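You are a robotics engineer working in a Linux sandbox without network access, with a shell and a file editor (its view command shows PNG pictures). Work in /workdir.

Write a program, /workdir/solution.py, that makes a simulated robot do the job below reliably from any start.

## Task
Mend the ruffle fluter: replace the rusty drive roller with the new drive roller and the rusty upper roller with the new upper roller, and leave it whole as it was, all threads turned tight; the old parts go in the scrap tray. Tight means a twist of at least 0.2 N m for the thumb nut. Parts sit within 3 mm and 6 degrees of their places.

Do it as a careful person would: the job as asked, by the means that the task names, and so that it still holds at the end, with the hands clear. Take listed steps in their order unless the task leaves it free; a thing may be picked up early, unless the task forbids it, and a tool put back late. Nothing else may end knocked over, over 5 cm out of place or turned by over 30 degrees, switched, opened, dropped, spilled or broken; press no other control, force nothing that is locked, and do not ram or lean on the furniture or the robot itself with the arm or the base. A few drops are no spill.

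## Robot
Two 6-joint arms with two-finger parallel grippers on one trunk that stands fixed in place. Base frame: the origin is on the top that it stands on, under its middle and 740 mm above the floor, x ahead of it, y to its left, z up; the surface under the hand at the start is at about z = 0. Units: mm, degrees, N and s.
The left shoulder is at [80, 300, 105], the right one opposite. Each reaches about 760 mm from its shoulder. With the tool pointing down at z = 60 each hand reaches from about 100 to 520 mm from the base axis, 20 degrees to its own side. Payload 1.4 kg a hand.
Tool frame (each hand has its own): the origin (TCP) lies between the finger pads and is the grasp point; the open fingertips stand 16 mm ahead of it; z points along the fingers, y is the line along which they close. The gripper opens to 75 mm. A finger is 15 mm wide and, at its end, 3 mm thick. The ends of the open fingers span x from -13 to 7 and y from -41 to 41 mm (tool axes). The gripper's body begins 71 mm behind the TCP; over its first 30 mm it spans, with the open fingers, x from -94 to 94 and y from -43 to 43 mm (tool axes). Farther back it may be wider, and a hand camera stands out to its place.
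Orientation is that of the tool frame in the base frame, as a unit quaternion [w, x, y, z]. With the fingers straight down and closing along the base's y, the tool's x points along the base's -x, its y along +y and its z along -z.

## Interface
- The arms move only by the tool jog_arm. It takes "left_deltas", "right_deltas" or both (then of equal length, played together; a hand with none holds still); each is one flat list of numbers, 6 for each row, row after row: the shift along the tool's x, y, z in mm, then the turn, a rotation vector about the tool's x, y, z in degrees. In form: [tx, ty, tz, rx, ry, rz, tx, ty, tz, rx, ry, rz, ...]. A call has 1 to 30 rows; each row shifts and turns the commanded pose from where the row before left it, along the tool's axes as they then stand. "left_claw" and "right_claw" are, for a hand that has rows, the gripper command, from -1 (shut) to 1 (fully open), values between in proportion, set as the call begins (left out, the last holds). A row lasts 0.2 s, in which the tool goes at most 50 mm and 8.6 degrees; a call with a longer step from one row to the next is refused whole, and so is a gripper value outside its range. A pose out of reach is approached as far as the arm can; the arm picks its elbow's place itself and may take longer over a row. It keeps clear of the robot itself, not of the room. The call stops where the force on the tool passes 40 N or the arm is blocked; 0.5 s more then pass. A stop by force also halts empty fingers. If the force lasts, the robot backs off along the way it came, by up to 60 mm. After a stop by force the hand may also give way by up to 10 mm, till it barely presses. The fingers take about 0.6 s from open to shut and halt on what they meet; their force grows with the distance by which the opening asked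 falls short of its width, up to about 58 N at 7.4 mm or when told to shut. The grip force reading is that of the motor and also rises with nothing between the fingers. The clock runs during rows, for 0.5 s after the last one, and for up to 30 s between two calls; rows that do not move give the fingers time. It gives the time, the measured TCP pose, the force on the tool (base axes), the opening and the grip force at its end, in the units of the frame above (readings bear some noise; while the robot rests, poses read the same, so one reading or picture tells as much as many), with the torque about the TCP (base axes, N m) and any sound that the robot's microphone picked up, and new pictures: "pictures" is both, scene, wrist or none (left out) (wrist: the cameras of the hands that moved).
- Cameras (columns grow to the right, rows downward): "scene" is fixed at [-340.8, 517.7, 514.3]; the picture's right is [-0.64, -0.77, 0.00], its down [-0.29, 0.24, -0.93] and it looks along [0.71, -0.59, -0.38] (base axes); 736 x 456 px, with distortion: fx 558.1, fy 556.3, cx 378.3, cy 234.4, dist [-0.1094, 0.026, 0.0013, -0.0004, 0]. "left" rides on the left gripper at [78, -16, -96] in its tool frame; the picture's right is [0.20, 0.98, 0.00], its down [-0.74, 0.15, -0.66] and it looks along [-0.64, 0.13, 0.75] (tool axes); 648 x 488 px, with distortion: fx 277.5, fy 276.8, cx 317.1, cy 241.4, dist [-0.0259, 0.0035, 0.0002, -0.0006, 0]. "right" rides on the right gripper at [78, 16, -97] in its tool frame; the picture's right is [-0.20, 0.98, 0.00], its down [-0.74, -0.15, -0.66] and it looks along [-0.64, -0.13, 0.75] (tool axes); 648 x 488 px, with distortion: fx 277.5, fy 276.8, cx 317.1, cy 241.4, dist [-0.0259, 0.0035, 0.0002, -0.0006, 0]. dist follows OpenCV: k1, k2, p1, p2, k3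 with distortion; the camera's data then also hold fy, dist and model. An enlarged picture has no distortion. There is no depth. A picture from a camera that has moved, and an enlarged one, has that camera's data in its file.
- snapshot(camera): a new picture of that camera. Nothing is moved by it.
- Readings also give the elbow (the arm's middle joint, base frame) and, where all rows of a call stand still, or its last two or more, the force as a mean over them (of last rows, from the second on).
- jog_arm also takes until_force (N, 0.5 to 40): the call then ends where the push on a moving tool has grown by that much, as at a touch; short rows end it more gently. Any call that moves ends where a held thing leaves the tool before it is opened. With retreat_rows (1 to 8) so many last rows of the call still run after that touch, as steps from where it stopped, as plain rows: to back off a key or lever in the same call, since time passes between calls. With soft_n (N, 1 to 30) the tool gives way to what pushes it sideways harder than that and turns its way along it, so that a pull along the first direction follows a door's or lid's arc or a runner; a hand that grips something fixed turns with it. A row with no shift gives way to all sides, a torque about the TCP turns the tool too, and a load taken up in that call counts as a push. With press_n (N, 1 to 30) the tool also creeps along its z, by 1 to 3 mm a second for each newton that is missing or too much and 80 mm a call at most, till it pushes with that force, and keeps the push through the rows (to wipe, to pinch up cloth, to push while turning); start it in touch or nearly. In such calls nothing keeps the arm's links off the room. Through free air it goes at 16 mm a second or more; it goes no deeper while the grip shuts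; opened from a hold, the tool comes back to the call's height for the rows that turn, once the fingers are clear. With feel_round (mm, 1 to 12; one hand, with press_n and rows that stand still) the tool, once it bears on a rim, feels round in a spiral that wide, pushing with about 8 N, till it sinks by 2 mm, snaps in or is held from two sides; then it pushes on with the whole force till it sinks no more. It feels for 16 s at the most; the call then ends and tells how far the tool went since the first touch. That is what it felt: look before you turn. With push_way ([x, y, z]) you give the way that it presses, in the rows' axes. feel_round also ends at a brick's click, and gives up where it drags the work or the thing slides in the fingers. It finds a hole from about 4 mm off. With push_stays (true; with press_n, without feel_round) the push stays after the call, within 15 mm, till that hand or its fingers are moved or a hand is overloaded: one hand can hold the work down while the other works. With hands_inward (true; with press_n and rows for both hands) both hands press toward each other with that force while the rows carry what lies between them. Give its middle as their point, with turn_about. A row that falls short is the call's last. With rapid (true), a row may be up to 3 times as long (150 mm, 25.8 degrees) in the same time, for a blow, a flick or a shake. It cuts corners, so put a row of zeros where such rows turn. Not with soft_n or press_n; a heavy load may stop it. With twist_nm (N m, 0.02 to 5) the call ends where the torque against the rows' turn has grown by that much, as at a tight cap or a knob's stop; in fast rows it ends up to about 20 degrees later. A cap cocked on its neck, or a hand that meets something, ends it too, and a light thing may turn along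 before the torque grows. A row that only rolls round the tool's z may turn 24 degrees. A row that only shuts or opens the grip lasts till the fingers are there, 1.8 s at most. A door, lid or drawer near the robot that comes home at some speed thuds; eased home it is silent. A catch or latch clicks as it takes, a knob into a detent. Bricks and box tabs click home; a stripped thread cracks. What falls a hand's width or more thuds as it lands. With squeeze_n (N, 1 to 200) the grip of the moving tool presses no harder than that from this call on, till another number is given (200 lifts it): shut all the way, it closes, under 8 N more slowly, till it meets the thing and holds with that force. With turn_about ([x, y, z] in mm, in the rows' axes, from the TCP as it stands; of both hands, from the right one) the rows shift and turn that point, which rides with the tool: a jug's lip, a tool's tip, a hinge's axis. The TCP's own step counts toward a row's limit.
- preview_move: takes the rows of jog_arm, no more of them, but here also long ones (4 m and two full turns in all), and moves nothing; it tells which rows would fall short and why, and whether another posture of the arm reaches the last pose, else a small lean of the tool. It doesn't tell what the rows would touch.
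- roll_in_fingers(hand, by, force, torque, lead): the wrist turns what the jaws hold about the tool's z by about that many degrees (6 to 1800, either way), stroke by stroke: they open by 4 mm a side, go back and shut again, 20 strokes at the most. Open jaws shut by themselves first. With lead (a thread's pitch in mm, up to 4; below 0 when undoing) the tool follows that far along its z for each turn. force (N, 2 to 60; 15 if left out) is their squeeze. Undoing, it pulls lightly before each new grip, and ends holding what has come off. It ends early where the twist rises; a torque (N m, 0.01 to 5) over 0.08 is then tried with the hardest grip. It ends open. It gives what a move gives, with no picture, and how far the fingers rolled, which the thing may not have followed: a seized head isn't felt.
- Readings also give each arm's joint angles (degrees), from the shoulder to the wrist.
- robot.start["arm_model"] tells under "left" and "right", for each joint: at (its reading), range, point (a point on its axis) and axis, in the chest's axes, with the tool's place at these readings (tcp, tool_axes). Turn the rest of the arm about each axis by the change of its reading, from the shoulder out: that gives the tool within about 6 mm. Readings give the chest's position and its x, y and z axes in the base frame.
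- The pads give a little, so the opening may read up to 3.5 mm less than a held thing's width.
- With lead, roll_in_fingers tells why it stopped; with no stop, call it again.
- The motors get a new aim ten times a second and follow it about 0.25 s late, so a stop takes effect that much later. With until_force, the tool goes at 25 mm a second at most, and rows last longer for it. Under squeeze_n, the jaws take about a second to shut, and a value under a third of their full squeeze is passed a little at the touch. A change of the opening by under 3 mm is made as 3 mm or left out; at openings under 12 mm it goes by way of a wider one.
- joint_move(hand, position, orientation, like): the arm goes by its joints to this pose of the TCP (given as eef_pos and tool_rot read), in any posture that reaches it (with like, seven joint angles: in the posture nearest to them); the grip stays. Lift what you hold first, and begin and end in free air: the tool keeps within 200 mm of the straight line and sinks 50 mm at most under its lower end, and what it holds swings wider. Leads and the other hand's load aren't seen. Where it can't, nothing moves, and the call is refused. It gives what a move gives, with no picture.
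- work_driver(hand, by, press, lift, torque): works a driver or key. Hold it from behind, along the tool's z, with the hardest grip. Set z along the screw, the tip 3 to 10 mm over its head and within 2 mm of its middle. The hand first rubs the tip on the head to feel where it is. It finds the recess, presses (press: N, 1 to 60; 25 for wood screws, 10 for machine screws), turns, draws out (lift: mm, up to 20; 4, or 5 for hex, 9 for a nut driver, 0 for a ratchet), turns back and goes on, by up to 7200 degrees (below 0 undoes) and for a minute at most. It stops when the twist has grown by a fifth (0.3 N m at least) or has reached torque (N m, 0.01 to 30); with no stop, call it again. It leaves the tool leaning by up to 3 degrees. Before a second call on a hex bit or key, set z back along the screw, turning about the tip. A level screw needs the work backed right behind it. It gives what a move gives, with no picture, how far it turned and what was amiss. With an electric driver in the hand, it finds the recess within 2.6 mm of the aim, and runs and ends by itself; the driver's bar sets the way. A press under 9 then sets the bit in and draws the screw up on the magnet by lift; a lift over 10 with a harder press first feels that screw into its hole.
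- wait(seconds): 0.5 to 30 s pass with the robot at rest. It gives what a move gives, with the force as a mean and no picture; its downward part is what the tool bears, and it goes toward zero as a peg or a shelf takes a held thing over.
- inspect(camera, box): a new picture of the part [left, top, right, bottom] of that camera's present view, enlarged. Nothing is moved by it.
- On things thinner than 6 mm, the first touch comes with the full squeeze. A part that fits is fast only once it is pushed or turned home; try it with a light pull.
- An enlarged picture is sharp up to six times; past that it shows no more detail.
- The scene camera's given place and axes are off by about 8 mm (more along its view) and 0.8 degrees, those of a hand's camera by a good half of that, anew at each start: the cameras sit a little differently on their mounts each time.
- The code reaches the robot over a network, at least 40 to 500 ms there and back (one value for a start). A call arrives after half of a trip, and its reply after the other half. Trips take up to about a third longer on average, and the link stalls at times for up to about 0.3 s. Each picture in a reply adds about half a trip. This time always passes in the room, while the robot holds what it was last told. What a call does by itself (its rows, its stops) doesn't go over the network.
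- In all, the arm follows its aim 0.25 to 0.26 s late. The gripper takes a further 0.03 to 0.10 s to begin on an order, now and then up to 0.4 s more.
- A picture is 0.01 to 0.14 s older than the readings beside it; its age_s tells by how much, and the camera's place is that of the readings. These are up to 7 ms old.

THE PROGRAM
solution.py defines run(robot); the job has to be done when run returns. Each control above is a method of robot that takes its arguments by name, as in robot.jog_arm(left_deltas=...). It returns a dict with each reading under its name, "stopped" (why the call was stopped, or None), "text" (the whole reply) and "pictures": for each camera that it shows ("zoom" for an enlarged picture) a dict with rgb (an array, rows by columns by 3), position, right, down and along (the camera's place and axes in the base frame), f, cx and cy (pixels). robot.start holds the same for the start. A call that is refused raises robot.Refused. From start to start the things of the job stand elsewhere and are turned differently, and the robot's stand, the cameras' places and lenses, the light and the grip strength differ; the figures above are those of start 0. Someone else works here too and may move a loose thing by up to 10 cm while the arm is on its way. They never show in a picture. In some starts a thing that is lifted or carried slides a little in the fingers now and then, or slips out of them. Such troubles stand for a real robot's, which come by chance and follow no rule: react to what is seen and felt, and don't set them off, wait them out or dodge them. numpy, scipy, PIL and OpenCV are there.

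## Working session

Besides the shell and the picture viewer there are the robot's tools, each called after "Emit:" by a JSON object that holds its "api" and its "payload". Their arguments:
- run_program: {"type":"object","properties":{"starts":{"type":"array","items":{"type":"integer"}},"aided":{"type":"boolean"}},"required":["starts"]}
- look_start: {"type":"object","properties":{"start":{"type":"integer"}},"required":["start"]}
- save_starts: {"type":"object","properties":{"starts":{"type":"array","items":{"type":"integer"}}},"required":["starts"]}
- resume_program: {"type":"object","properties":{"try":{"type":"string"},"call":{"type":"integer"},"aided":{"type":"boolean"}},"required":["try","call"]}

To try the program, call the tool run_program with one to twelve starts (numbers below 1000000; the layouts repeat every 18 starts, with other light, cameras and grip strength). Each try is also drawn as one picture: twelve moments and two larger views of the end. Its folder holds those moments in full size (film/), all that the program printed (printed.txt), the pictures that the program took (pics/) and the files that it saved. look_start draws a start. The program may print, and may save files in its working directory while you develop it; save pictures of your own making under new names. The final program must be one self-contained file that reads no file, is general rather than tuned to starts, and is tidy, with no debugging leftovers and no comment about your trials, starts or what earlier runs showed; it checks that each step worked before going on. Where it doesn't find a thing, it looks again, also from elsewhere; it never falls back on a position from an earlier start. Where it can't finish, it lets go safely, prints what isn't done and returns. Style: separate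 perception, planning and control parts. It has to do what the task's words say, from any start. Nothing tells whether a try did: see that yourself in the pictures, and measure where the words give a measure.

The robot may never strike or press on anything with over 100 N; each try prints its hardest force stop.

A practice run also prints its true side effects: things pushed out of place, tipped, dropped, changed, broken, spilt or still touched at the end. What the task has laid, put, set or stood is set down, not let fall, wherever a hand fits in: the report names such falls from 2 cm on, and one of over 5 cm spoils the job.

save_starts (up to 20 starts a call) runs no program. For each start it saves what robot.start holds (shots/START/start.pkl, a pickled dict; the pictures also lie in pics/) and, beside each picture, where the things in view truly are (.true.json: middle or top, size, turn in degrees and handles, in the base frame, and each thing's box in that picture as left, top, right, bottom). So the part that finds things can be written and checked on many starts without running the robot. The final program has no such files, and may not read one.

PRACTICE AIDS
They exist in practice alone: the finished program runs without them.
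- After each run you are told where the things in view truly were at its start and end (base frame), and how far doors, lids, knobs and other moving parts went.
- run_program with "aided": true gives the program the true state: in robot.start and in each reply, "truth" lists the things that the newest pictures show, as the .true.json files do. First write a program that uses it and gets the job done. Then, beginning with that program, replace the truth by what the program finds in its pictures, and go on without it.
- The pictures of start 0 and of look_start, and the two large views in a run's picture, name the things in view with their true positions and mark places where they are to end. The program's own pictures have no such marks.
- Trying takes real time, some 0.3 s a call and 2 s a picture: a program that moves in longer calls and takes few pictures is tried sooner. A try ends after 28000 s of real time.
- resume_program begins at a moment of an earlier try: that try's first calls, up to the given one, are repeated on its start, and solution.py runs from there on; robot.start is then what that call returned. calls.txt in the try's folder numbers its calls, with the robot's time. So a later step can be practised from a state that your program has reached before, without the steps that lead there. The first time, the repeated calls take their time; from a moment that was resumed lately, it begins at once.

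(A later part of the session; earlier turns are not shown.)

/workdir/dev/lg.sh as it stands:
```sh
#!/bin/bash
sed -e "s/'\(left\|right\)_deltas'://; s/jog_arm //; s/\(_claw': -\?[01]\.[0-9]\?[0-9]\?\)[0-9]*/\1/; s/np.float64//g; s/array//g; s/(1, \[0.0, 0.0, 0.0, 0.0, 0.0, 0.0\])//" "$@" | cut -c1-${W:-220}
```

```bash
cd /workdir; cat src/d_scene.py; cat src/g_plan.py
```

```text
# ================================================================ perception: the things of the job

HALF_TURN = flat(0, 0, 0, 180)
COMPASS = range(0, 360, 45)
GOOD_FIT = 0.5
# From about here on stands the leaflet, whose drawings look like parts.
LEAFLET_DEPTH = 425


class Thing:
    """Something on the bench and where it is believed to be (None: not seen yet).

    While it is lost, its clue is the pose to begin looking at, and its depth is how far from the robot it is
    looked for. It has stayed if it was then found where it had been, is askew if it was found propped on
    something, and is to be redone if it fell from the hand or did not sit right when it was fitted.

    Parts also tell their widths to grip, their entry (the way down from first touch to home) and the play in that.
    """
    material, area, good_fit = "black", 20000, GOOD_FIT
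    leeway_at_home, seesaw_tilts = (0.7, 0.3), (-16, -8, 8, 16)

    def __init__(self, name, solids, home=None):
        self.name, self.solids, self.home = name, solids, home
        corners = np.vstack([corners_of(solid) for solid in solids])
        self.low, self.high = corners.min(0), corners.max(0)
        self.middle, self.size = (self.low + self.high) / 2, np.linalg.norm(self.high - self.low)
        self.holder, self.grip, self.last_rest = None, None, home
        self.clue, self.depth = None, LEAFLET_DEPTH
        self.stayed = self.askew = self.redo = False

    @property
    def pose(self):
        return self.holder.tool @ self.grip if self.holder else self.last_rest

    @property
    def centre(self):
        return apply(self.pose, self.middle)

    def put(self, where):
        self.holder, self.grip, self.last_rest, self.clue = None, None, where, None

    def lose(self):
        self.clue, self.holder, self.grip = self.pose, None, None

    def corners(self, margin=0, where=None):
        return apply(self.pose if where is None else where, box_corners(self.low - margin, self.high + margin))

    def covers(self, point, margin=0):
        """Whether a point is straight over or under it."""
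        local = apply(inverse(self.pose), point)
        return (np.abs(local - self.middle) < (self.high - self.low) / 2 + margin)[:2].all()

    def twins(self, where):
        """The poses that look the same."""
        return [where, where @ HALF_TURN]

    def misfit(self, goal):
        """How far it is from a pose: mm and degrees."""
        offset = min((inverse(twin) @ self.pose for twin in self.twins(goal)), key=angle_of)
        return np.linalg.norm(offset[:3, 3]), angle_of(offset)

    def is_at(self, goal, shift, degrees):
        return np.less(self.misfit(goal), (shift, degrees)).all()

    def bottom(self, where):
        return min(bottom_of(solid) for solid in placed(self.solids, where))

    def resting(self, yaw=0.0, tilt=(0, 0, 0)):
        """Its pose, so turned, when it rests on the bench with its middle over the origin."""
        where = flat(0, 0, 0, yaw) @ pose(rotation=turn(tilt)) @ pose(-self.middle)
        return raised(where, -self.bottom(where))

    def ways_to_lie(self):
        """How it may be found, if a patch of its colour runs along y."""
        return [self.resting()]

    def ways_to_leave(self):
        """How it may be set down for a change of grip."""
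        return [flat(0, 0, 0, yaw) @ self.ways_to_lie()[0] for yaw in COMPASS]


class Stand(Thing):
    """Something that parts lie in."""

    def __init__(self, name, solids, material, area):
        super().__init__(name, solids)
        self.material, self.area = material, area

    def ways_to_lie(self):
        return [self.resting(0), self.resting(90)]


class Yoke(Thing):
    material, area = "red", 5000
    widths, entry, play = (16,), STUD_TOP - POST_TOP, 4

    def __init__(self):
        super().__init__("yoke", yoke_shape(), flat(0, 0, POST_TOP))

    def grasps(self):
        """Tool poses that take it, in its own frame; the best come first."""
        return [hand_down((0, 0, 18.5), 90, lean) @ pose((0, 0, -6)) for lean in (5, 10, 15, 20, 25, -5, -15)]


class Nut(Thing):
    material, area = "brass", 750
    widths, entry, play = (25.5, 13), STUD_TOP - PLATE_TOP, 3.5
    leeway_at_home, seesaw_tilts = (0.3, 0.1, 2.0), ()
    LEANING, LYING, TOPPLING = 38, 75, 115

    def __init__(self, side):
        super().__init__(side + " thumb nut", nut_shape(), flat(*STUDS[side], PLATE_TOP))

    def put(self, where):
        """On its stud, only its height is open to question."""
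        super().put(where)
        if self.is_at(self.home, THREAD_LENGTH + 2, 5) and np.linalg.norm((where - self.home)[:2, 3]) < 4:
            self.last_rest = pose((*self.home[:2, 3], where[2, 3]), where[:3, :3])

    def twins(self, where):
        return [where @ flat(0, 0, 0, yaw) for yaw in range(0, 360, 15)]

    def misfit(self, goal):
        return np.linalg.norm(self.pose[:3, 3] - goal[:3, 3]), angle_between(self.pose[:3, 2], goal[:3, 2])

    def ways_to_lie(self):
        return [self.resting(), self.resting(0, (0, 180, 0)), *self._tilted(self.LYING, self.LEANING)]

    def ways_to_leave(self):
        return [self.resting(), *self._tilted(self.LYING, self.TOPPLING)]

    def _tilted(self, *tilts):
        return [self.resting(yaw, (0, tilt, 0)) for tilt in tilts for yaw in COMPASS]

    def grasps(self):
        """Grasps from above, for turning it; then slanted ones on its head and its stem, for when it has toppled."""
        straight = [hand_down((0, 0, 29), 0, lean) @ pose((-0.5, 0, -11.5)) for lean in (3, 6, 9, 12, 15, 20)]
        slants = [(29, lean) for lean in (42, -30, 47, 36, -35, 60, -60, 75, -75, 90, -90, 105, -105, 120, -120)]
        slants += [(8, lean) for lean in (-140, 155, -150, 148, -135, 165, -165)]
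        return straight + [pose((0, 0, z), turn((0, -lean, 0))) @ hand_down((0, 0, 8)) for z, lean in slants]


class Roller(Thing):
    area, widths, play = 4500, (28,), 5.5

    def __init__(self, rusty, drive):
        self.material, self.drive = "rust" if rusty else "steel", drive
        knob = ("rusty knob" if rusty else "black") if drive else None
        name = ("rusty " if rusty else "new ") + ("drive roller" if drive else "upper roller")
        super().__init__(name, roller_shape(self.material, knob), flat(0, 0, 52 if drive else 80))
        self.entry = POST_TOP + self.widths[0] / 2 - self.home[2, 3]
        if not rusty:
            self.good_fit, self.last_rest = 0.33, None

    def put(self, where):
        """How it is rolled about its axis does not matter."""
        super().put(self._rolled(where, np.degrees(np.arctan2(where[2, 0], where[2, 2]))))

    def _rolled(self, where, degrees):
        return where @ pose(rotation=turn((0, degrees, 0)))

    def twins(self, where):
        ways_round = [where] if self.drive else [where, where @ HALF_TURN]
        return [self._rolled(way, degrees) for way in ways_round for degrees in (0, -16, 16)]

    def misfit(self, goal):
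        tilt = min(angle_between(self.pose[:3, 1], twin[:3, 1]) for twin in self.twins(goal))
        return np.linalg.norm(self.pose[:3, 3] - goal[:3, 3]), tilt

    def ways_to_lie(self):
        """The knob props up one end of a drive roller."""
        return [self.resting(yaw, (-3.4, 0, 0)) for yaw in (0, 180)] if self.drive else [self.resting()]

    def grasps(self):
        """The shallow grasps leave room for the hand to lean aside, away from something tall."""
        return [hand_down((0, shift, 0), yaw, lean) @ pose((0, 0, -back))
                for back in (6, 11.5) for shift in (0, -20, 20) for lean in (10, 14, 18, 22, 3) for yaw in (90, -90)]


class Scene:
    def __init__(self):
        self.frame = Thing("frame", frame_shape(), np.eye(4))
        self.tray = Stand("scrap tray", tray_shape(), "blue", 55000)
        self.cradle = Stand("cradle", cradle_shape(), "wood", 25000)
        self.yoke, self.nuts = Yoke(), [Nut(side) for side in STUDS]
        self.rusty_drive, self.rusty_upper = Roller(True, True), Roller(True, False)
        self.new_drive, self.new_upper = Roller(False, True), Roller(False, False)
        self.things = [self.frame, self.tray, self.cradle, self.yoke, *self.nuts,
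                       self.rusty_drive, self.rusty_upper, self.new_drive, self.new_upper]

    def known(self):
        return [thing for thing in self.things if thing.pose is not None and thing.clue is None]

    def fluter(self):
        """The frame and the parts that sit in it."""
        return [thing for thing in self.known()
                if thing.home is not None and not thing.holder and thing.is_at(thing.home, 8, 5)]

    def stand_of(self, part):
        """The tray or the cradle, if a part last lay in it."""
        for stand in (self.tray, self.cradle):
            if stand.pose is not None and part.last_rest is not None and part is not stand:
                if stand.covers(apply(part.last_rest, part.middle)):
                    return stand
        return None

    def haunts(self, thing):
        """Poses in which a lost thing is likely to be, in groups that one picture can show."""
        groups = [[where] for where in (thing.last_rest, thing.clue, thing.home) if where is not None]
        if thing in (self.new_drive, self.new_upper):
            groups += [[self.cradle.pose @ flat(x, 0, 35, yaw) for yaw in (0, 180)[:1 + thing.drive]] for x in (-40, 40)]
        return groups

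    def supports(self):
        """What a part may come to lie on, and how high above the foot of that."""
        levels = ((self.frame, BASE_TOP), (self.frame, POST_TOP), (self.yoke, 14), (self.tray, 4), (self.cradle, 8),
                  (self.cradle, 25))
        return [(thing, height) for thing, height in levels if thing in self.known()]

    def update(self, thing, where):
        """Notes where a thing rests; what lies in it has moved along."""
        for part in self.things:
            if self.stand_of(part) is thing and not part.holder:
                motions = [twin @ inverse(thing.pose) for twin in thing.twins(where)]
                part.last_rest = min(motions, key=angle_of) @ part.last_rest
        thing.put(where)

    def solids(self, things):
        return [solid for thing in things for solid in placed(thing.solids, thing.pose)]

    def solids_besides(self, things):
        return self.solids([thing for thing in self.known() if thing not in things])


# ================================================================ planning: grips, strokes and free places

Plan = namedtuple("Plan", "arm grasp opening goal final")
MAST_RADIUS, ARM_FOOT_RADIUS = 38, 55
CARES = (1, 0.5, 0.2, 0, -0.5)


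def turned_about(axis, tool, degrees, rise=0.0):
    """A tool pose turned about the upright line through a point."""
    return flat(axis[0], axis[1], rise, degrees) @ flat(-axis[0], -axis[1]) @ tool


def opening_for(part, care=1):
    return part.widths[0] + (20 if care >= 0.5 else 11)


def stroke_limits(arm, axis, tool):
    """How far, clockwise and anticlockwise, the tool can swing about a stud."""
    limits = []
    for way in (-1, 1):
        degrees = 30
        while degrees < 90 and arm.reaches(turned_about(axis, tool, way * (degrees + 10), 6), 4):
            degrees += 10
        limits.append(way * degrees)
    return limits


def wrist_turn(arm, tool):
    return abs((yaw_of(tool) - arm.bearing(tool[:3, 3]) + 180) % 360 - 180)


def cant_of(tool):
    """How far from level the jaws close."""
    return np.degrees(np.arcsin(min(1, abs(tool[2, 1]))))


def clear_height(part, where):
    """How far a part has to rise straight up from a pose before it is free of the fluter."""
    in_fluter = np.linalg.norm(where[:2, 3] - part.home[:2, 3]) < 15
    return max(0, part.home[2, 3] + part.entry + 5 - where[2, 3]) if in_fluter else 0


class Planner:
    """Chooses hands, grasps and places. Where no choice leaves full room to spare, it makes do with less care."""

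    def __init__(self, scene, arms):
        self.scene, self.arms = scene, arms

    def nearest_arms(self, *places):
        return sorted(self.arms, key=lambda arm: sum(np.square(place[:2] - arm.foot[:2]).sum() for place in places))

    def robot_body(self, berth=0):
        """The mast and the arms' feet, with a berth round them."""
        mast = peg(*self.arms[0].belief.robot_frame[:2, 3], (0, 300), 2 * (MAST_RADIUS + berth), "black")
        return [mast] + [peg(*arm.foot[:2], (0, 300), 2 * (ARM_FOOT_RADIUS + berth), "black") for arm in self.arms]

    # ---- grasps

    def has_room(self, tool, opening, obstacles, care):
        """Whether the hand keeps clear as it comes down to a pose; more room is asked for far from the fingertips."""
        local = hand_points(opening)
        wanted = 1 + 0.12 * max(care, 0) * np.hypot(local[:, 0], 16 - local[:, 2]) + 10 * min(care, 0)
        for height in (0, 15, 30, 50):
            points = apply(raised(tool, height), local)
            if gaps(points, self.robot_body()).min() < max(4 * care, -2):
                return False
            if (np.minimum(points[:, 2], gaps(points, obstacles)) < wanted).any():
                return False
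        return True

    def handiest(self, arm, part, poses, grasp, care):
        """Of poses of a part, that in which the arm holds it so with the least turned wrist and the most level jaws.

        None if it can do so in none of them.
        """
        obstacles = self.scene.solids_besides([part])
        for where in sorted(poses, key=lambda where: wrist_turn(arm, where @ grasp) + 4 * cant_of(where @ grasp)):
            tool = where @ grasp
            lean = angle_between(tool[:3, 2], np.array([0, 0, -1.0]))
            if lean > (27 if clear_height(part, where) else 52) or cant_of(tool) > 29 - 14.5 * care:
                continue
            if wrist_turn(arm, tool) > 130 or arm.has_balked_near(tool):
                continue
            margin, rise = max(1.5, 3 + 3 * care), max(15, clear_height(part, where))
            if arm.reaches(tool, margin) and arm.reaches(raised(tool, rise), margin):
                own = [] if part.holder else placed(part.solids, where)
                if self.has_room(tool, opening_for(part, care), obstacles + own, care):
                    return where
        return None

    def transfer(self, part, goals):
        """The first move that takes a part toward one of the goals; the nearer arm and the best grasp come first."""
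        for care in CARES:
            plan = self._route(part, goals, care)
            if plan:
                return plan
        self.forget_balks()
        raise Trouble(f"no hand can take the {part.name} where it has to go")

    def _route(self, part, goals, care):
        """Searches back from the goals, through places where the grip can be changed, to where the part is."""
        grasps = part.grasps()
        holds = [(arm, index) for arm in self.nearest_arms(part.centre, goals[0][:3, 3]) for index in range(len(grasps))]
        stations = [[part.pose], goals]

        @lru_cache(None)
        def held_at(station, arm, index):
            poses = [twin for where in stations[station] for twin in part.twins(where)]
            return self.handiest(arm, part, poses, grasps[index], care)

        def link(start, end):
            return next((hold for hold in holds if held_at(start, *hold) is not None
                         and held_at(end, *hold) is not None), None)

        queue = [1]
        for end in queue:
            hold = link(0, end)
            if hold:
                offset = inverse(part.pose) @ held_at(0, *hold)
                return Plan(hold[0], offset @ grasps[hold[1]], opening_for(part, care),
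                            held_at(end, *hold) @ inverse(offset), end == 1)
            if all(held_at(0, *hold) is None for hold in holds):
                return None
            if end == 1:
                stations += [[where] for where in self.resting_places(part, part.ways_to_leave())]
            queue += [start for start in range(2, len(stations)) if start not in queue and link(start, end)]
        return None

    def reachable_with(self, arm, part, goals, cares=CARES):
        """The first of the goals that a held part can be taken to as it lies in the hand; None if there is none."""
        for care in cares:
            for goal in goals:
                where = self.handiest(arm, part, part.twins(goal), inverse(part.grip), care)
                if where is not None:
                    return where
        self.forget_balks()
        return None

    def refuge(self, arm, part):
        """Where a held part can be set down, even if it is not known well how it lies in the hand."""
        came_from = [] if clear_height(part, part.last_rest) else [part.last_rest]
        ways = part.ways_to_leave() + [part.resting(yaw, turn_of(part.pose)) for yaw in COMPASS]
        places = self.resting_places(part, ways, grid((-115, -170), (100, -100, 0, 200, -200)))
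        goal = self.reachable_with(arm, part, came_from + places, (*CARES, -3))
        if goal is None:
            raise Trouble(f"there is no place to set the {part.name} down")
        return goal

    def forget_balks(self):
        """When nothing else is left, what failed once is worth another try."""
        for arm in self.arms:
            arm.balks.clear()

    # ---- places

    def free_places(self, part, way, wishes, obstacles, berth):
        """For each wish, a roomy pose near it, on the robot's side of the fluter, of a part that lies in a given way.

        Each pose comes with how much room there is round it.
        """
        ticks = [np.linspace(low, high, 2 + int((high - low) / 25)) for low, high in zip(part.low, part.high)]
        body = np.unique(np.round(apply(way, grid(*ticks)) * (1, 1, 0) + (0, 0, 3)), axis=0)
        places = grid(range(-190, -70, 10), range(-280, 281, 10), 0)
        room = gaps((places[:, None] + body).reshape(-1, 3), obstacles + self.robot_body(berth))
        room = np.minimum(room.reshape(len(places), -1).min(1), 35)
        chosen = [np.argmax(room - 0.1 * np.linalg.norm(places[:, :2] - wish, axis=1)) for wish in wishes]
        return [(flat(*places[index]) @ way, room[index]) for index in dict.fromkeys(chosen)]

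    def parking_place(self, part):
        """Where the yoke or a nut waits while the rollers are changed, leaving room for those still to come."""
        middle = self.arms[0].belief.robot_frame[1, 3] / 2
        places, obstacles = {}, self.scene.solids(self.scene.known())
        for other in (self.scene.yoke, *self.scene.nuts):
            if other is part or other in self.scene.fluter():
                wish = (-115, middle + 1.9 * other.home[1, 3])
                places[other] = self.free_places(other, other.resting(), [wish], obstacles, 78)[0][0]
                obstacles += placed(other.solids, places[other])
        return places[part]

    def resting_places(self, part, ways, wishes=((-115, 100), (-115, -100))):
        """Poses in which a part can be left for a while, lying in one of the given ways."""
        obstacles = self.scene.solids_besides([part])
        poses = [where for way in ways for where, room in self.free_places(part, way, wishes, obstacles, 50) if room > 15]
        if isinstance(part, Roller):
            poses += self.tray_places(part)
        return poses

    def tray_places(self, roller):
        """The rollers lie side by side in the tray, slanted so that the wrist has turn to spare."""
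        tray = self.scene.tray
        along = tray.pose @ (HALF_TURN if abs(yaw_of(tray.pose)) > 90 else np.eye(4)) @ flat(0, 0, 4, -15)
        others = self.scene.solids_besides([roller, tray])
        line = np.array([(0, y, 14) for y in range(-90, 91, 15)])
        places = [along @ flat(x * (-1 if roller.drive else 1), 0) for x in (32, -32, 55, -55, 0)]
        places.sort(key=lambda place: -min(gaps(apply(place, line), others).min(), 35))
        return [places[0] @ way for way in roller.ways_to_lie()]

    def lookouts(self, near):
        """Arms and tool poses for looking at a bench point from several sides, then round it, then all over the bench."""
        aims = [(near[0] + x, near[1] + y, aside) for x, y, aside in (
            (0, 0, 0), (0, 0, 60), (0, 0, -60), (0, 130, 20), (0, -130, -20), (-100, 0, 40), (100, 0, -40))]
        aims += [(x, side * y, side * aside) for side in (1, -1)
                 for x, y, aside in ((-130, 90, 0), (-60, 250, 0), (40, 330, 20), (80, 90, -50))]
        for x, y, aside in aims:
            point = np.array([x, y, 20])
            for arm in self.nearest_arms(point):
                tool = self._lookout(arm, point, aside)
                if tool is not None and self.has_room(tool, FULL_OPENING, [], 1):
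                    yield arm, tool
                    break

    def _lookout(self, arm, point, aside):
        """A tool pose that has a point in the part of the camera's view which the fingers leave free."""
        tool = hand_down((point[0], point[1], 190), arm.bearing(point) + aside, 8)
        for _ in range(2):
            camera, ray = tool @ inverse(arm.eye.mount), tool[:3, :3] @ turn((0, -19, 0))[:, 2]
            target = camera[:3, 3] + ray * (point[2] - camera[2, 3]) / ray[2]
            try:
                tool = arm.leaned(hand_down(tool[:3, 3] + (point - target) * (1, 1, 0), arm.bearing(point) + aside, 8))
            except Trouble:
                return None
        return tool
```

```bash
cd /workdir; cat src/b_models.py; cat dev/job.py; cat dev/mk.sh; cat dev/debug.py | head -120; ls dev | tr '\n' ' '; ls -d runs/* tries/* 2>/dev/null | head -5; ls
```

```text
# ================================================================ perception: what things look like

COLOURS = {
    "table": (130, 128, 115), "black": (32, 32, 32), "red": (125, 25, 28), "brass": (135, 98, 25),
    "steel": (175, 175, 170), "rust": (78, 38, 26), "rusty knob": (50, 26, 22),
    "wood": (155, 103, 52), "blue": (38, 75, 125), "mirror": (175, 175, 170),
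}
MATERIALS = list(COLOURS)


def shade(rgb):
    """Log brightness and two log chroma channels: steps in them hardly depend on the light."""
    log = np.log(np.asarray(rgb, np.float32) + 12)
    return np.stack([log.mean(-1), 1.5 * (log[..., 0] - log[..., 1]), log[..., 1] - log[..., 2]], -1)


SHADES = shade(list(COLOURS.values()))
# How far a material's brightness can be relied on: brass ranges from shadow to glare.
STEADINESS = np.array([0.3 if name == "brass" else 1 for name in MATERIALS])
DARK = 4.35

Solid = namedtuple("Solid", "round pose half material bevel")


def block(xs, ys, zs, material, bevel=0.5):
    spans = np.array([xs, ys, zs], float)
    return Solid(False, pose(spans.mean(1)), np.ptp(spans, axis=1) / 2, MATERIALS.index(material), bevel)


def peg(x, y, zs, diameter, material):
    """An upright cylinder."""
    half = np.array([diameter, diameter, np.ptp(zs)]) / 2
    return Solid(True, pose((x, y, np.mean(zs))), half, MATERIALS.index(material), 0)


def shaft(ys, diameter, material):
    """A cylinder on the y axis."""
    return peg(0, 0, ys, diameter, material)._replace(pose=pose((0, np.mean(ys), 0), turn((90, 0, 0))))


def placed(solids, where):
    return [solid._replace(pose=where @ solid.pose) for solid in solids]


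def corners_of(solid):
    return apply(solid.pose, box_corners(-solid.half, solid.half))


def bottom_of(solid):
    steepness = np.abs(solid.pose[2, :3])
    if solid.round:
        steepness[:2] = np.hypot(*steepness[:2]), 0
    return solid.pose[2, 3] - steepness @ solid.half


def gaps(points, solids):
    """How far each point is from the nearest solid; below 0 inside one."""
    least = np.full(len(points), np.inf)
    for solid in solids:
        local = np.abs(apply(inverse(solid.pose), points))
        if solid.round:
            local[:, 0], local[:, 1] = np.hypot(local[:, 0], local[:, 1]), 0
        beyond = local - solid.half
        least = np.minimum(least, np.linalg.norm(np.maximum(beyond, 0), axis=1) + np.minimum(beyond.max(1), 0))
    return least


def overlap(solids, others):
    """How deep solids reach into the bench top or into others; thin ones, such as studs, are passed over."""
    bulky = [other for other in others if other.half.min() > 3.5]
    depths = [-bottom_of(solid) for solid in solids]
    for solid in solids:
        radius = solid.half.min()
        core = (solid.half - radius) * (not solid.round, not solid.round, 1)
        depths.append(radius - gaps(apply(solid.pose, grid(*np.linspace(-core, core, 5).T)), bulky).min())
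    return max(depths)


STUDS = {"left": (-21, 74), "right": (21, -74)}
BASE_TOP, POST_TOP, PLATE_TOP, STUD_TOP = 15.5, 89, 95, 107
NUT_HEIGHT, PITCH, THREAD_LENGTH = 34, 1.0, 6.0


def frame_shape():
    solids = [block((-49.7, 49.7), (-99.7, 99.7), (0, BASE_TOP), "black", 2.5)]
    for end in (-1, 1):
        ys = (61 * end, 85 * end)
        solids += [block((-30, 30), ys, (15, 47), "black"),
                   block((-30, -5.5), ys, (47, POST_TOP), "black"),
                   block((5.5, 30), ys, (47, POST_TOP), "black"),
                   block((-12, 12), (95 * end, 121.8 * end), (0, 6.5), "black"),
                   peg(0, 112 * end, (6.5, 9), 9, "steel")]
    return solids + [peg(x, y, (POST_TOP, STUD_TOP), 6, "steel") for x, y in STUDS.values()]


def yoke_shape():
    """Origin: the middle of the plane that its feet stand on."""
    solids = [block((-7.8, 7.8), (-68, 68), (12.5, 24), "red", 1.5)]
    for end in (-1, 1):
        solids += [block((-30, 30), (61.5 * end, 85 * end), (0, 6), "red"),
                   block((-8, 8), (63 * end, 72 * end), (6, 18), "red", 1)]
    return solids


def nut_shape():
    """Origin: the mouth of its thread."""
    return [peg(0, 0, (0, 24), 13.8, "brass"), peg(0, 0, (24, NUT_HEIGHT), 25.2, "brass")]


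def roller_shape(material, knob):
    """Origin: the middle of the fluted barrel. A steel roller's end faces mirror what lies under them."""
    solids = [shaft((-58.8, 58.8), 27.8, material), shaft((-60.2, 60.2), 24.8, material),
              shaft((60, 84.4), 10, material), shaft((-92 if knob else -84.4, -60), 10, material)]
    if knob:
        solids.append(shaft((-104, -92), 44.5, knob))
    if material == "steel":
        solids += [shaft((60.2 * end, 60.25 * end), 24.9, "mirror") for end in (-1, 1)]
        solids += [shaft((84.95 * end, 85 * end), 8.4, "mirror") for end in (1, -1)[:1 if knob else 2]]
    return solids


def cradle_shape():
    solids = [block((-75, 75), (-100, 100), (0, 8), "wood")]
    for end in (-1, 1):
        ys = (66 * end, 80 * end)
        solids.append(block((-59, 59), ys, (8, 30), "wood"))
        solids += [block((x - 3, x + 3), ys, (30, 37), "wood") for x in (-49, -31, 31, 49)]
    return solids


def tray_shape():
    solids = [block((-108, 108), (-123, 123), (0, 4), "blue")]
    for end in (-1, 1):
        solids += [block((105 * end, 110 * end), (-120, 120), (0, 30), "blue", 1.5),
                   block((-105, 105), (120 * end, 125 * end), (0, 30), "blue", 1.5)]
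    return solids


# The outline of the finger at +y as its camera sees it, with y counted from its pad.
FINGER_OUTLINE = np.array([(7.9, 19.2, -45), (7.3, 6.5, -12.9), (6.7, 2, 14.8), (5.4, -0.2, 15.2),
                           (-4.2, -0.4, 14.8), (-16.5, -0.4, 1), (-36, 0, -22)])
FINGER_HULLS = [np.array([(8, 0, 16), (8, 2.5, 16), (-5, 0, 16), (-5, 2.5, 16), (8, 0, -13), (8, 7, -13),
                          (-30, 0, -13), (-30, 7, -13)]),
                np.array([(8, 0, -13), (8, 7, -13), (-30, 0, -13), (-30, 7, -13), (9, 0, -65), (9, 29, -65),
                          (-94, 0, -55), (-94, 35, -55)])]
GRIPPER_HULL = grid((-94, 8), (-75, 75), (-68, -105))


def on_finger(points, side, opening):
    return (points + (0, opening / 2, 0)) * (1, side, 1)


@lru_cache(None)
def hand_points(opening):
    """Points on the fingers, the gripper's body, the camera and the wrist, in the tool frame."""
    levels, backs, thicknesses = (-60, -45, -13, 16), (-94, -68, -29, -5), (30, 19, 7, 3)
    finger = []
    for z in (16, 11, 5, -3, -13, -24, -36, -48, -60):
        back, thickness = np.interp(z, levels, backs), np.interp(z, levels, thicknesses)
        finger.append(grid(np.linspace(back, 7, 2 + int((7 - back) / 12)), (0, thickness), z))
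    body = grid(np.linspace(-94, 8, 7), np.linspace(-43, 43, 5), (-71, -105))
    camera = grid((35, 65, 95), (-33, 0, 33), (-79, -113))
    wrist = [apply(flat(-44, 0, 0, yaw), grid(30, 0, (-130, -165, -200, -240))) for yaw in range(0, 360, 45)]
    return np.vstack([on_finger(np.vstack(finger), side, opening) for side in (-1, 1)] + [body, camera, *wrist])

# ---- development runner
_DEPTH=[0];_JOB=[None]
def _short(a):
    if isinstance(a,(Arm,)): return a.hand
    if isinstance(a,Thing): return a.name
    if isinstance(a,np.ndarray): return str(twist_of(a).round(1).tolist()) if a.shape==(4,4) else str(a.round(1).tolist())
    if isinstance(a,float): return f'{a:.1f}'
    if isinstance(a,(View,)): return 'view'
    if isinstance(a,(tuple,list)): return '('+','.join(_short(x) for x in a)+')'
    if callable(a): return ''
    return str(a)
_ORG=[None]
def _truth(job,th):
    r=job.arms[0].robot;T=getattr(r,'truth',None)
    if not T or th.pose is None: return ''
    if _ORG[0] is None: _ORG[0]=_origin(job)
    key={'yoke':'fluter yoke','cradle':'roller cradle'}.get(th.name,'thumb nut' if 'nut' in th.name else th.name)
    c=apply(th.pose,(th.low+th.high)/2)+_ORG[0]
    c=[(np.linalg.norm(c-t['centre']),(c-t['centre']).round(1).tolist(),t['tilt']) for t in T if t['name']==key and 'centre' in t]
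    return f' err{min(c)[1]} tilt{min(c)[2]}' if c else ' (no truth)'
def _origin(job):
    o=inverse(job.arms[0].belief.robot_frame)[:3,3];return np.array([260 if o[0]<285 else 310,50*round(o[1]/50),0])
def _wrap(cls,name):
    f=getattr(cls,name)
    def g(self,*a,**k):
        quiet=cls is not Job or name in('gauge','check_held','swing','use','expect','locate','insist','in_tray')
        if not quiet: log('>'*(_DEPTH[0]+1),name,*map(_short,a))
        _DEPTH[0]+=1
        try: o=f(self,*a,**k)
        except Trouble as e:
            if not hasattr(e,'told'): log('!!',name,e,'call',_JOB[0].arms[0].robot.n);e.told=1
            raise
        finally: _DEPTH[0]-=1
        th=[x for x in a if isinstance(x,Thing)]
        if (cls is Eye or name=='seat') and th: log('  =',name,th[0].name,_short(o),_short(th[0].pose),_truth(_JOB[0],th[0]),('grip '+_short(th[0].grip)) if th[0].holder else '')
        if cls is Planner: log('  =',name,_short(o))
        if name=='anchor' and not o: log('  = anchor False')
        return o
    setattr(cls,name,g)
for _n,_f in list(Job.__dict__.items()):
    if callable(_f) and not _n.startswith('_') and _n!='steps': _wrap(Job,_n)
for _n in('spot','gauge','sight','anchor'): _wrap(Eye,_n)
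_wrap(Planner,'transfer')
_steps=Job.steps
def run_dev(robot,resume=None,until=99):
    robot=Spy(robot);first=0;job=None
    if resume: job,first=load(robot,*resume)
    init=Job.__init__
    def steps(self):
        _JOB[0]=self
        def mk(i,step):
            def go():
                if i<first or i>until: return
                step()
                if i<12: save(robot,str(i+1),(self,i+1))
            return go
        return [(n,mk(i,s)) for i,(n,s) in enumerate(_steps(self))]
    Job.steps=steps
    if job is not None:
        def init(self,r): self.__dict__=job.__dict__
        Job.__init__=init
    _run(robot)
_run=run
def run(robot): run_dev(robot,RESUME,UNTIL)
_drag0=Arm._drag
def _drag(self,path,touching=False,**k):
    try: return _drag0(self,path,touching,**k)
    finally:
        path=self._within_limits(path);r=np.abs(path[-1]-self.angles).max()
        if not touching and r>1.2: log(f'  RESID {r:.1f} n{len(path)}',(path[-1]-self.angles).round(1))
Arm._drag=_drag
#!/bin/bash
# usage: mk.sh [run step [until]] ; EXP=file adds an experiment
cd /workdir; cat src/*.py dev/debug.py dev/job.py > solution.py
if [ -n "$1" ] && [ "$1" != - ]; then echo "RESUME=('$1','$2')" >> solution.py; grep "CHECKPOINT $2 " runs/$1/log.txt; else echo "RESUME=None" >> solution.py; fi
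echo "UNTIL=${3:-99}" >> solution.py
[ -n "$EXP" ] && cat dev/$EXP >> solution.py
python3 -m py_compile solution.py; date

# ---- development hooks
import pickle as _pk, os as _os, time as _time
_LOG=open('log.txt','w')
np.set_printoptions(suppress=True,linewidth=200,precision=2)
class Spy:
    def __init__(s,robot): s._r=robot;s.start=robot.start;s.Refused=robot.Refused;s.n=0;s.last=robot.start
    def __getattr__(s,name):
        f=getattr(s._r,name)
        def call(**kw):
            o=f(**kw);s.n+=1;_rec(s.n,name,kw,o)
            if 'truth' in o: s.truth=o['truth']
            if name not in('snapshot','inspect'):
                s.last=o;h='left' if 'left_deltas' in kw or kw.get('hand')=='left' else 'right'
                extra=[l for l in o['text'].split('\n') if not l.startswith(('left_','right_','chest','time_s')) and 'joints allow' not in l]
                k={a:(b if 'deltas' not in a else (len(b)//6,np.reshape(b,(-1,6)).sum(0).round(1).tolist())) for a,b in kw.items()}
                log(f"  #{s.n} t{o.get('time_s')} {name} {k} -> p{o.get(h+'_eef_pos')} F{o.get(h+'_contact_force')} M{o.get(h+'_ft_torque')} op{o.get(h+'_opening')} g{o.get(h+'_gripper_force')} {o['stopped'] or ''} {' | '.join(extra)}")
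            else: s.pic=next(iter(o['pictures'].values()))
            return o
        return call
def _rec(n,name,kw,o):
    _os.makedirs('rec',exist_ok=True);o=dict(o)
    if o.get('pictures'): o['pictures']={k:{**p,'rgb':cv2.imencode('.jpg',np.asarray(p['rgb']),[1,97,cv2.IMWRITE_JPEG_SAMPLING_FACTOR,cv2.IMWRITE_JPEG_SAMPLING_FACTOR_444])[1]} for k,p in o['pictures'].items()}
    _pk.dump((name,kw,o),open(f'rec/{n:04d}.pkl','wb'))
def _enc(o,seen):
    if isinstance(o,Spy): return ('@robot',)
    if isinstance(o,tuple) and hasattr(o,'_fields'): return ('@nt',type(o).__name__,[_enc(x,seen) for x in o])
    if isinstance(o,(list,tuple)): return ('@seq',type(o).__name__,[_enc(x,seen) for x in o])
    if isinstance(o,dict): return ('@dict',[(_enc(k,seen),_enc(v,seen)) for k,v in o.items()])
    if type(o).__module__==Spy.__module__ and hasattr(o,'__dict__'):
        if id(o) in seen: return ('@ref',id(o))
        seen.add(id(o));return ('@obj',id(o),type(o).__name__,[(k,_enc(v,seen)) for k,v in o.__dict__.items()])
    return ('@raw',o)
def _dec(e,robot,seen):
    k=e[0]
    if k=='@robot': return robot
    if k=='@nt': return globals()[e[1]](*[_dec(x,robot,seen) for x in e[2]])
    if k=='@seq': return {'list':list,'tuple':tuple}[e[1]](_dec(x,robot,seen) for x in e[2])
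    if k=='@dict': return {_dec(a,robot,seen):_dec(v,robot,seen) for a,v in e[1]}
    if k=='@ref': return seen[e[1]]
    if k=='@obj':
        o=seen[e[1]]=object.__new__(globals()[e[2]])
        for a,v in e[3]: o.__dict__[a]=_dec(v,robot,seen)
        return o
    return e[1]
def save(robot,name,state):
    _os.makedirs('ck',exist_ok=True);log(f'CHECKPOINT {name} call {robot.n}')
    _pk.dump((robot.n,robot.start,_N[0],_enc(state,set())),open(f'ck/{name}.pkl','wb'))
def load(robot,run,name):
    robot.n,robot.start,_N[0],e=_pk.load(open(f'/workdir/runs/{run}/ck/{name}.pkl','rb'));return _dec(e,robot,{})
def log(*a): print(*a,file=_LOG,flush=True)
_match=match;_edges_of=edges_of;_N=[0]
def edges_of(view,solids,others=()):
    f=_edges_of(view,solids,others);f.args=([tuple(s) for s in solids],[tuple(s) for s in others]);return f
def match(view,edges_at,prior,cov):
    t=_time.time();m=_match(view,edges_at,prior,cov);_N[0]+=1;_os.makedirs('fits',exist_ok=True)
    log(f'  fit{_N[0]} score {m.score:.2f} n{m.count} f{view.focal:.0f} d{twist_of(inverse(prior)@m.pose).round(1)} sd{np.sqrt(np.diag(m.covariance)).round(1)} {_time.time()-t:.1f}s')
    im=((view.rgb/255.)**.7*255).astype(np.uint8)
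    for p in edges_at(m.pose).pixels: cv2.circle(im,tuple((p*8).astype(int)),8,(0,255,255),-1,cv2.LINE_AA,3)
    cv2.imwrite(f'fits/{_N[0]:03d}.jpg',im[...,::-1])
    if hasattr(edges_at,'args'):
        _pk.dump(dict(png=cv2.imencode('.png',view.rgb)[1],free=cv2.imencode('.png',view.free)[1],f=view.focal,c=view.centre,args=edges_at.args,prior=prior,cov=cov,found=tuple(m)),open(f'fits/{_N[0]:03d}.pkl','wb'))
    return m
Ts.pkl Ts2.pkl arm0.py base.py bundle.py chk.py claims common.py cov.pkl debug.py dims0.py dims1.py e1.py e10.py e11.py e2.py e3.py e4.py e40.py e41.py e5.py e6.py e7.py e8.py e9.py ed.py errs.pkl fing0.py fing1.py job.py jumps.py lg.sh lib.py mk.sh mont.py p1.py p2.py plan1.py reach.py rec.py shades.pkl t1.py t10.py t11.py t12.py t13.py t14.py t15.py t16.py t17.py t18.py t19.py t2.py t20.py t21.py t22.py t23.py t24.py t25.py t26.py t27.py t28.py t29.py t3.py t30.py t31.py t32.py t33.py t34.py t35.py t36.py t37.py t38.py t39.py t4.py t40.py t41.py t42.py t43.py t44.py t45.py t46.py t47.py t5.py t6.py t7.py t8.py t9.py tr.py tr.sh vis0.py x1.py x2.py x3.py x4.py x5.py x6.py x7.py x8.py runs/027_start26
runs/027_start27
runs/027_start28
runs/027_start34
runs/027_start36
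__pycache__
dev
pics
runs
shots
solution.py
src
src_v0
src_v1
src_v2
src_v3
src_v3b
src_v4
src_v5
src_v6
start0
tab.py
```

```bash
cd /workdir; cp -r src src_v7; n=$(grep -n "CHECKPOINT 9 " runs/032_start88/log.txt | cut -d: -f1); m=$(grep -n "CHECKPOINT 10 " runs/032_start88/log.txt | cut -d: -f1); sed -n "$n,${m}p" runs/032_start88/log.txt > /tmp/l.txt; W=190 dev/lg.sh /tmp/l.txt | tail -50; cat dev/t46.py
```

```text
  #334 t593.5 { (25, [413.6, 352.6, -129.9, -19.7, 9.0, -89.4])} -> p[270.3, 392.9, 178.7] F[2.1, 0.4, 1.8] M[0.01, -0.05, -0.06] op46.6 g0.1  
  #335 t594.5 {'right_claw': -0.04,  } -> p[266.7, -407.1, 176.0] F[-0.9, 0.9, -0.9] M[0.04, -0.05, 0.01] op35.6 g0.0  
  #336 t601.3 { (30, [-165.9, 386.1, 100.9, -8.9, -4.8, -91.2])} -> p[164.3, -54.5, 84.6] F[0.3, 2.8, 2.3] M[-0.08, -0.02, 0.0] op35.6 g0.0  
  #337 t602.1 { (1, [2.0, -0.1, 18.2, -0.0, 0.0, -0.0])} -> p[163.4, -56.2, 65.1] F[0.6, 0.1, 2.2] M[-0.12, -0.01, -0.05] op35.6 g0.0  
  fit117 score 0.89 n204 f405 d[ 0.3  2.7  1.6  0.7 -0.3 -0.3] sd[0.1 0.1 0.4 0.2 0.3 0.1] 0.1s
  = spot yoke True [-99.3, 47.5, 0.1, 0.2, -0.1, -0.5]  err[-1.3, -0.6, 0.1] tilt0 
  #339 t603.8 { (4, [0.8, 1.1, 42.7, 0.1, -1.0, -0.7])} -> p[162.9, -52.4, 22.4] F[-0.1, -1.1, 2.7] M[-0.06, 0.02, -0.02] op35.6 g0.1  
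  fit118 score 0.92 n195 f346 d[-0.9  1.1 -0.2  0.2 -0.   0.3] sd[0.1 0.2 0.3 0.2 0.2 0.1] 0.1s
  = spot yoke True [-99.8, 47.8, 0.0, 0.2, -0.1, -0.3]  err[-1.8, -0.2, 0.0] tilt0 
  #341 t605.0 { (1, [-2.2, 2.4, -0.6, -0.3, -0.4, -0.3])} -> p[161.4, -52.0, 22.0] F[1.5, -1.7, 1.0] M[-0.02, -0.05, -0.05] op35.6 g0.0  
  #342 t605.7 { (1, [-1.5, 0.4, -1.3, 0.2, -0.5, 0.0])} -> p[160.9, -51.4, 21.7] F[0.4, -2.0, 0.8] M[-0.05, -0.05, -0.04] op35.6 g0.0  
  #343 t606.7 {'right_claw': -1.0,  } -> p[160.7, -51.4, 21.8] F[1.3, -1.2, 0.0] M[-0.1, 0.01, -0.01] op15.5 g54.0  
>>>> lift right yoke
  #344 t607.8 { (2, [-1.5, -1.3, -21.0, 0.2, -0.1, 0.2])} -> p[160.8, -53.5, 33.0] F[0.7, 0.3, -3.9] M[0.05, -0.08, -0.02] op15.5 g54.1  
>>> seat right yoke [0.0, 0.0, 89.0, 0.0, 0.0, 0.0]
>>>> hover right yoke [0.0, 0.0, 134.0, 0.0, 0.0, 0.0]
  #345 t611.0 { (13, [35.3, -104.6, -124.0, 0.9, -0.8, -0.4])} -> p[265.3, -97.6, 156.2] F[4.1, 5.2, 2.4] M[-0.1, -0.02, -0.05] op15.5 g54.1  
  fit119 score 0.95 n97 f340 d[ 0.4  1.7  0.9  0.1 -0.1 -0. ] sd[0.3 0.2 0.5 0.4 0.4 0.3] 0.2s
  = gauge yoke True [3.3, 3.2, 133.5, 0.5, -0.0, 0.6]  err[-0.7, -1.9, -1.5] tilt1 grip [-0.2, -0.4, 23.7, 124.9, -124.8, -5.4]
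  #347 t612.2 { (2, [4.2, 2.2, 17.9, 0.6, 0.8, 0.9])} -> p[262.4, -99.5, 138.5] F[4.3, 5.1, 1.9] M[-0.06, 0.09, 0.1] op15.5 g53.8  
  fit120 score 0.92 n215 f278 d[-2.4 -2.5 -1.2 -0.4  0.4 -0.7] sd[0.1 0.7 0.4 0.2 0.1 0.1] 0.7s
  fit121 score 0.95 n98 f338 d[ 0.2  0.2 -0.3  0.1 -0.2 -0.1] sd[0.3 0.3 0.5 0.4 0.4 0.3] 0.2s
  = gauge yoke True [2.8, 2.1, 116.9, 0.9, -0.8, 0.5]  err[0.7, -0.1, -1.1] tilt1 grip [-0.4, -0.6, 24.0, 125.1, -124.9, -5.5]
  #350 t613.7 { (1, [2.1, 2.3, 4.2, -0.7, 0.8, 0.5])} -> p[260.9, -101.8, 136.1] F[2.3, 3.3, 1.8] M[-0.01, 0.05, -0.02] op15.5 g54.2  
  #351 t614.5 { (1, [0.6, 0.1, 2.3, -0.2, 0.5, -0.3])} -> p[261.3, -102.7, 135.6] F[0.0, 0.7, -0.5] M[-0.01, -0.01, -0.02] op15.5 g54.0  
  #352 t615.3 { (1, [-0.4, 0.9, 1.9, -0.4, 0.0, -0.2])} -> p[259.7, -103.0, 133.4] F[2.4, 0.4, -0.4] M[-0.04, 0.06, -0.01] op15.5 g54.1  
  #353 t616.1 { (1, [-1.4, -0.3, -0.0, -0.1, -0.2, -0.1])} -> p[259.9, -103.0, 133.3] F[0.4, 0.9, -0.3] M[0.01, 0.0, 0.01] op15.5 g53.7  
  #354 t616.9 { (1, [-1.5, -0.2, -0.1, -0.2, -0.2, 0.1])} -> p[259.8, -102.8, 133.3] F[-1.5, -0.7, -1.5] M[-0.02, 0.0, 0.02] op15.5 g54.4  
  #355 t617.7 { (1, [-1.4, -0.2, -0.1, -0.2, -0.2, 0.1])} -> p[259.1, -102.1, 133.1] F[-2.2, -2.8, -2.0] M[-0.07, -0.04, 0.03] op15.5 g53.8  
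>>>> lower_in right yoke [0.0, 0.0, 89.0, 0.0, 0.0, 0.0]
>>>>> lower right yoke [0.0, 0.0, 89.0, 0.0, 0.0, 0.0]
  #356 t618.9 { (3, [4.3, 0.1, 13.3, 0.1, 0.7, 0.4])} -> p[260.1, -102.2, 123.9] F[-0.2, 1.2, 0.8] M[-0.08, 0.06, -0.01] op15.5 g53.8  
  #357 t620.1 { (3, [1.1, -0.1, 9.1, 0.0, -0.0, 0.1])} -> p[260.5, -102.3, 115.3] F[2.6, 4.2, 5.4] M[-0.33, 0.01, 0.06] op15.5 g54.1  
  #358 t621.3 { (3, [1.6, -0.8, 8.4, 0.2, 0.2, 0.1])} -> p[260.6, -102.0, 113.7] F[1.6, 4.0, 8.8] M[-0.42, -0.02, 0.02] op15.5 g54.4  
>>>> feel_for right yoke [0.0, 0.0, 89.0, 0.0, 0.0, 0.0]
  #359 t622.2 { (1, [0.2, 0.0, 3.0, 0.0, 0.0, 0.0])} -> p[260.6, -101.9, 113.3] F[1.8, 4.5, 13.0] M[-0.41, -0.04, 0.03] op15.5 g54.4  
  #360 t623.0 { (1, [-0.9, 1.9, 0.1, -0.0, -0.0, 0.0])} -> p[260.0, -101.7, 112.1] F[2.2, 2.2, 10.7] M[-0.25, 0.07, 0.1] op15.5 g53.7  
>>>> lower_in right yoke [0.0, 0.0, 89.0, 0.0, 0.0, 0.0]
>>>>> lower right yoke [0.0, 0.0, 89.0, 0.0, 0.0, 0.0]
  #361 t624.2 { (3, [0.8, -2.1, 0.4, -0.7, -0.6, -0.4])} -> p[260.3, -101.9, 111.9] F[0.6, 4.5, 11.1] M[-0.41, -0.09, 0.01] op15.5 g54.1  
  = seat yoke None [0.3, 0.2, 90.4, 0.6, -0.9, -0.2]  err[0.1, 0.1, -1.6] tilt2 grip [-0.4, -0.6, 24.0, 125.1, -124.9, -5.5]
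>>> let_go right yoke [0.0, 0.0, 89.0, 0.0, 0.0, 0.0]
  #362 t625.0 { (1, [-0.9, 0.2, -15.0, 1.6, -0.7, 0.4])} -> p[260.4, -102.3, 112.7] F[-0.5, 0.7, -1.1] M[-0.18, -0.05, -0.02] op15.5 g53.4  
  #363 t626.0 {'right_claw': -0.09,  } -> p[260.5, -102.3, 112.7] F[0.7, 2.7, 1.0] M[-0.03, 0.03, -0.02] op34.6 g0.0  
  #364 t627.4 { (4, [-4.3, -0.6, -44.6, -0.5, 0.6, 0.0])} -> p[259.8, -103.7, 160.1] F[-3.7, -2.8, -3.5] M[0.08, -0.1, 0.0] op34.6 g0.1  
>>> check_seat right yoke
  fit122 score 0.84 n541 f278 d[-0.1 -0.8 -0.1 -0.1  0.3  0.2] sd[0.1 0.3 0.3 0.1 0.1 0.1] 2.3s
  fit123 score 0.91 n198 f428 d[ 0.5  0.2 -0.   0.2  0.  -0.2] sd[0.1 0.2 0.7 0.4 0.4 0.1] 0.1s
  = spot yoke True [0.5, 0.1, 89.0, 0.2, 0.0, -0.2]  err[0.5, 0.1, -3.0] tilt2 
CHECKPOINT 10 call 366
import sys,re,glob
for run in sorted(sum([glob.glob(f'/workdir/runs/{a}*') for a in sys.argv[1:]],[])):
    L=open(f'{run}/log.txt').read().split('\n')
    for i,l in enumerate(L):
        if re.match(r'>+ check_seat \w+ yoke',l):
            k=next((k for k in L[i:i+8] if '= spot yoke' in k),'')
            g=next((k for k in L[i::-1] if '= gauge yoke' in k),'')
            m=re.search(r'\[(.*?)\]',k);print(run[-2:],m and m[1].replace(' ',''),end=' | ')
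```

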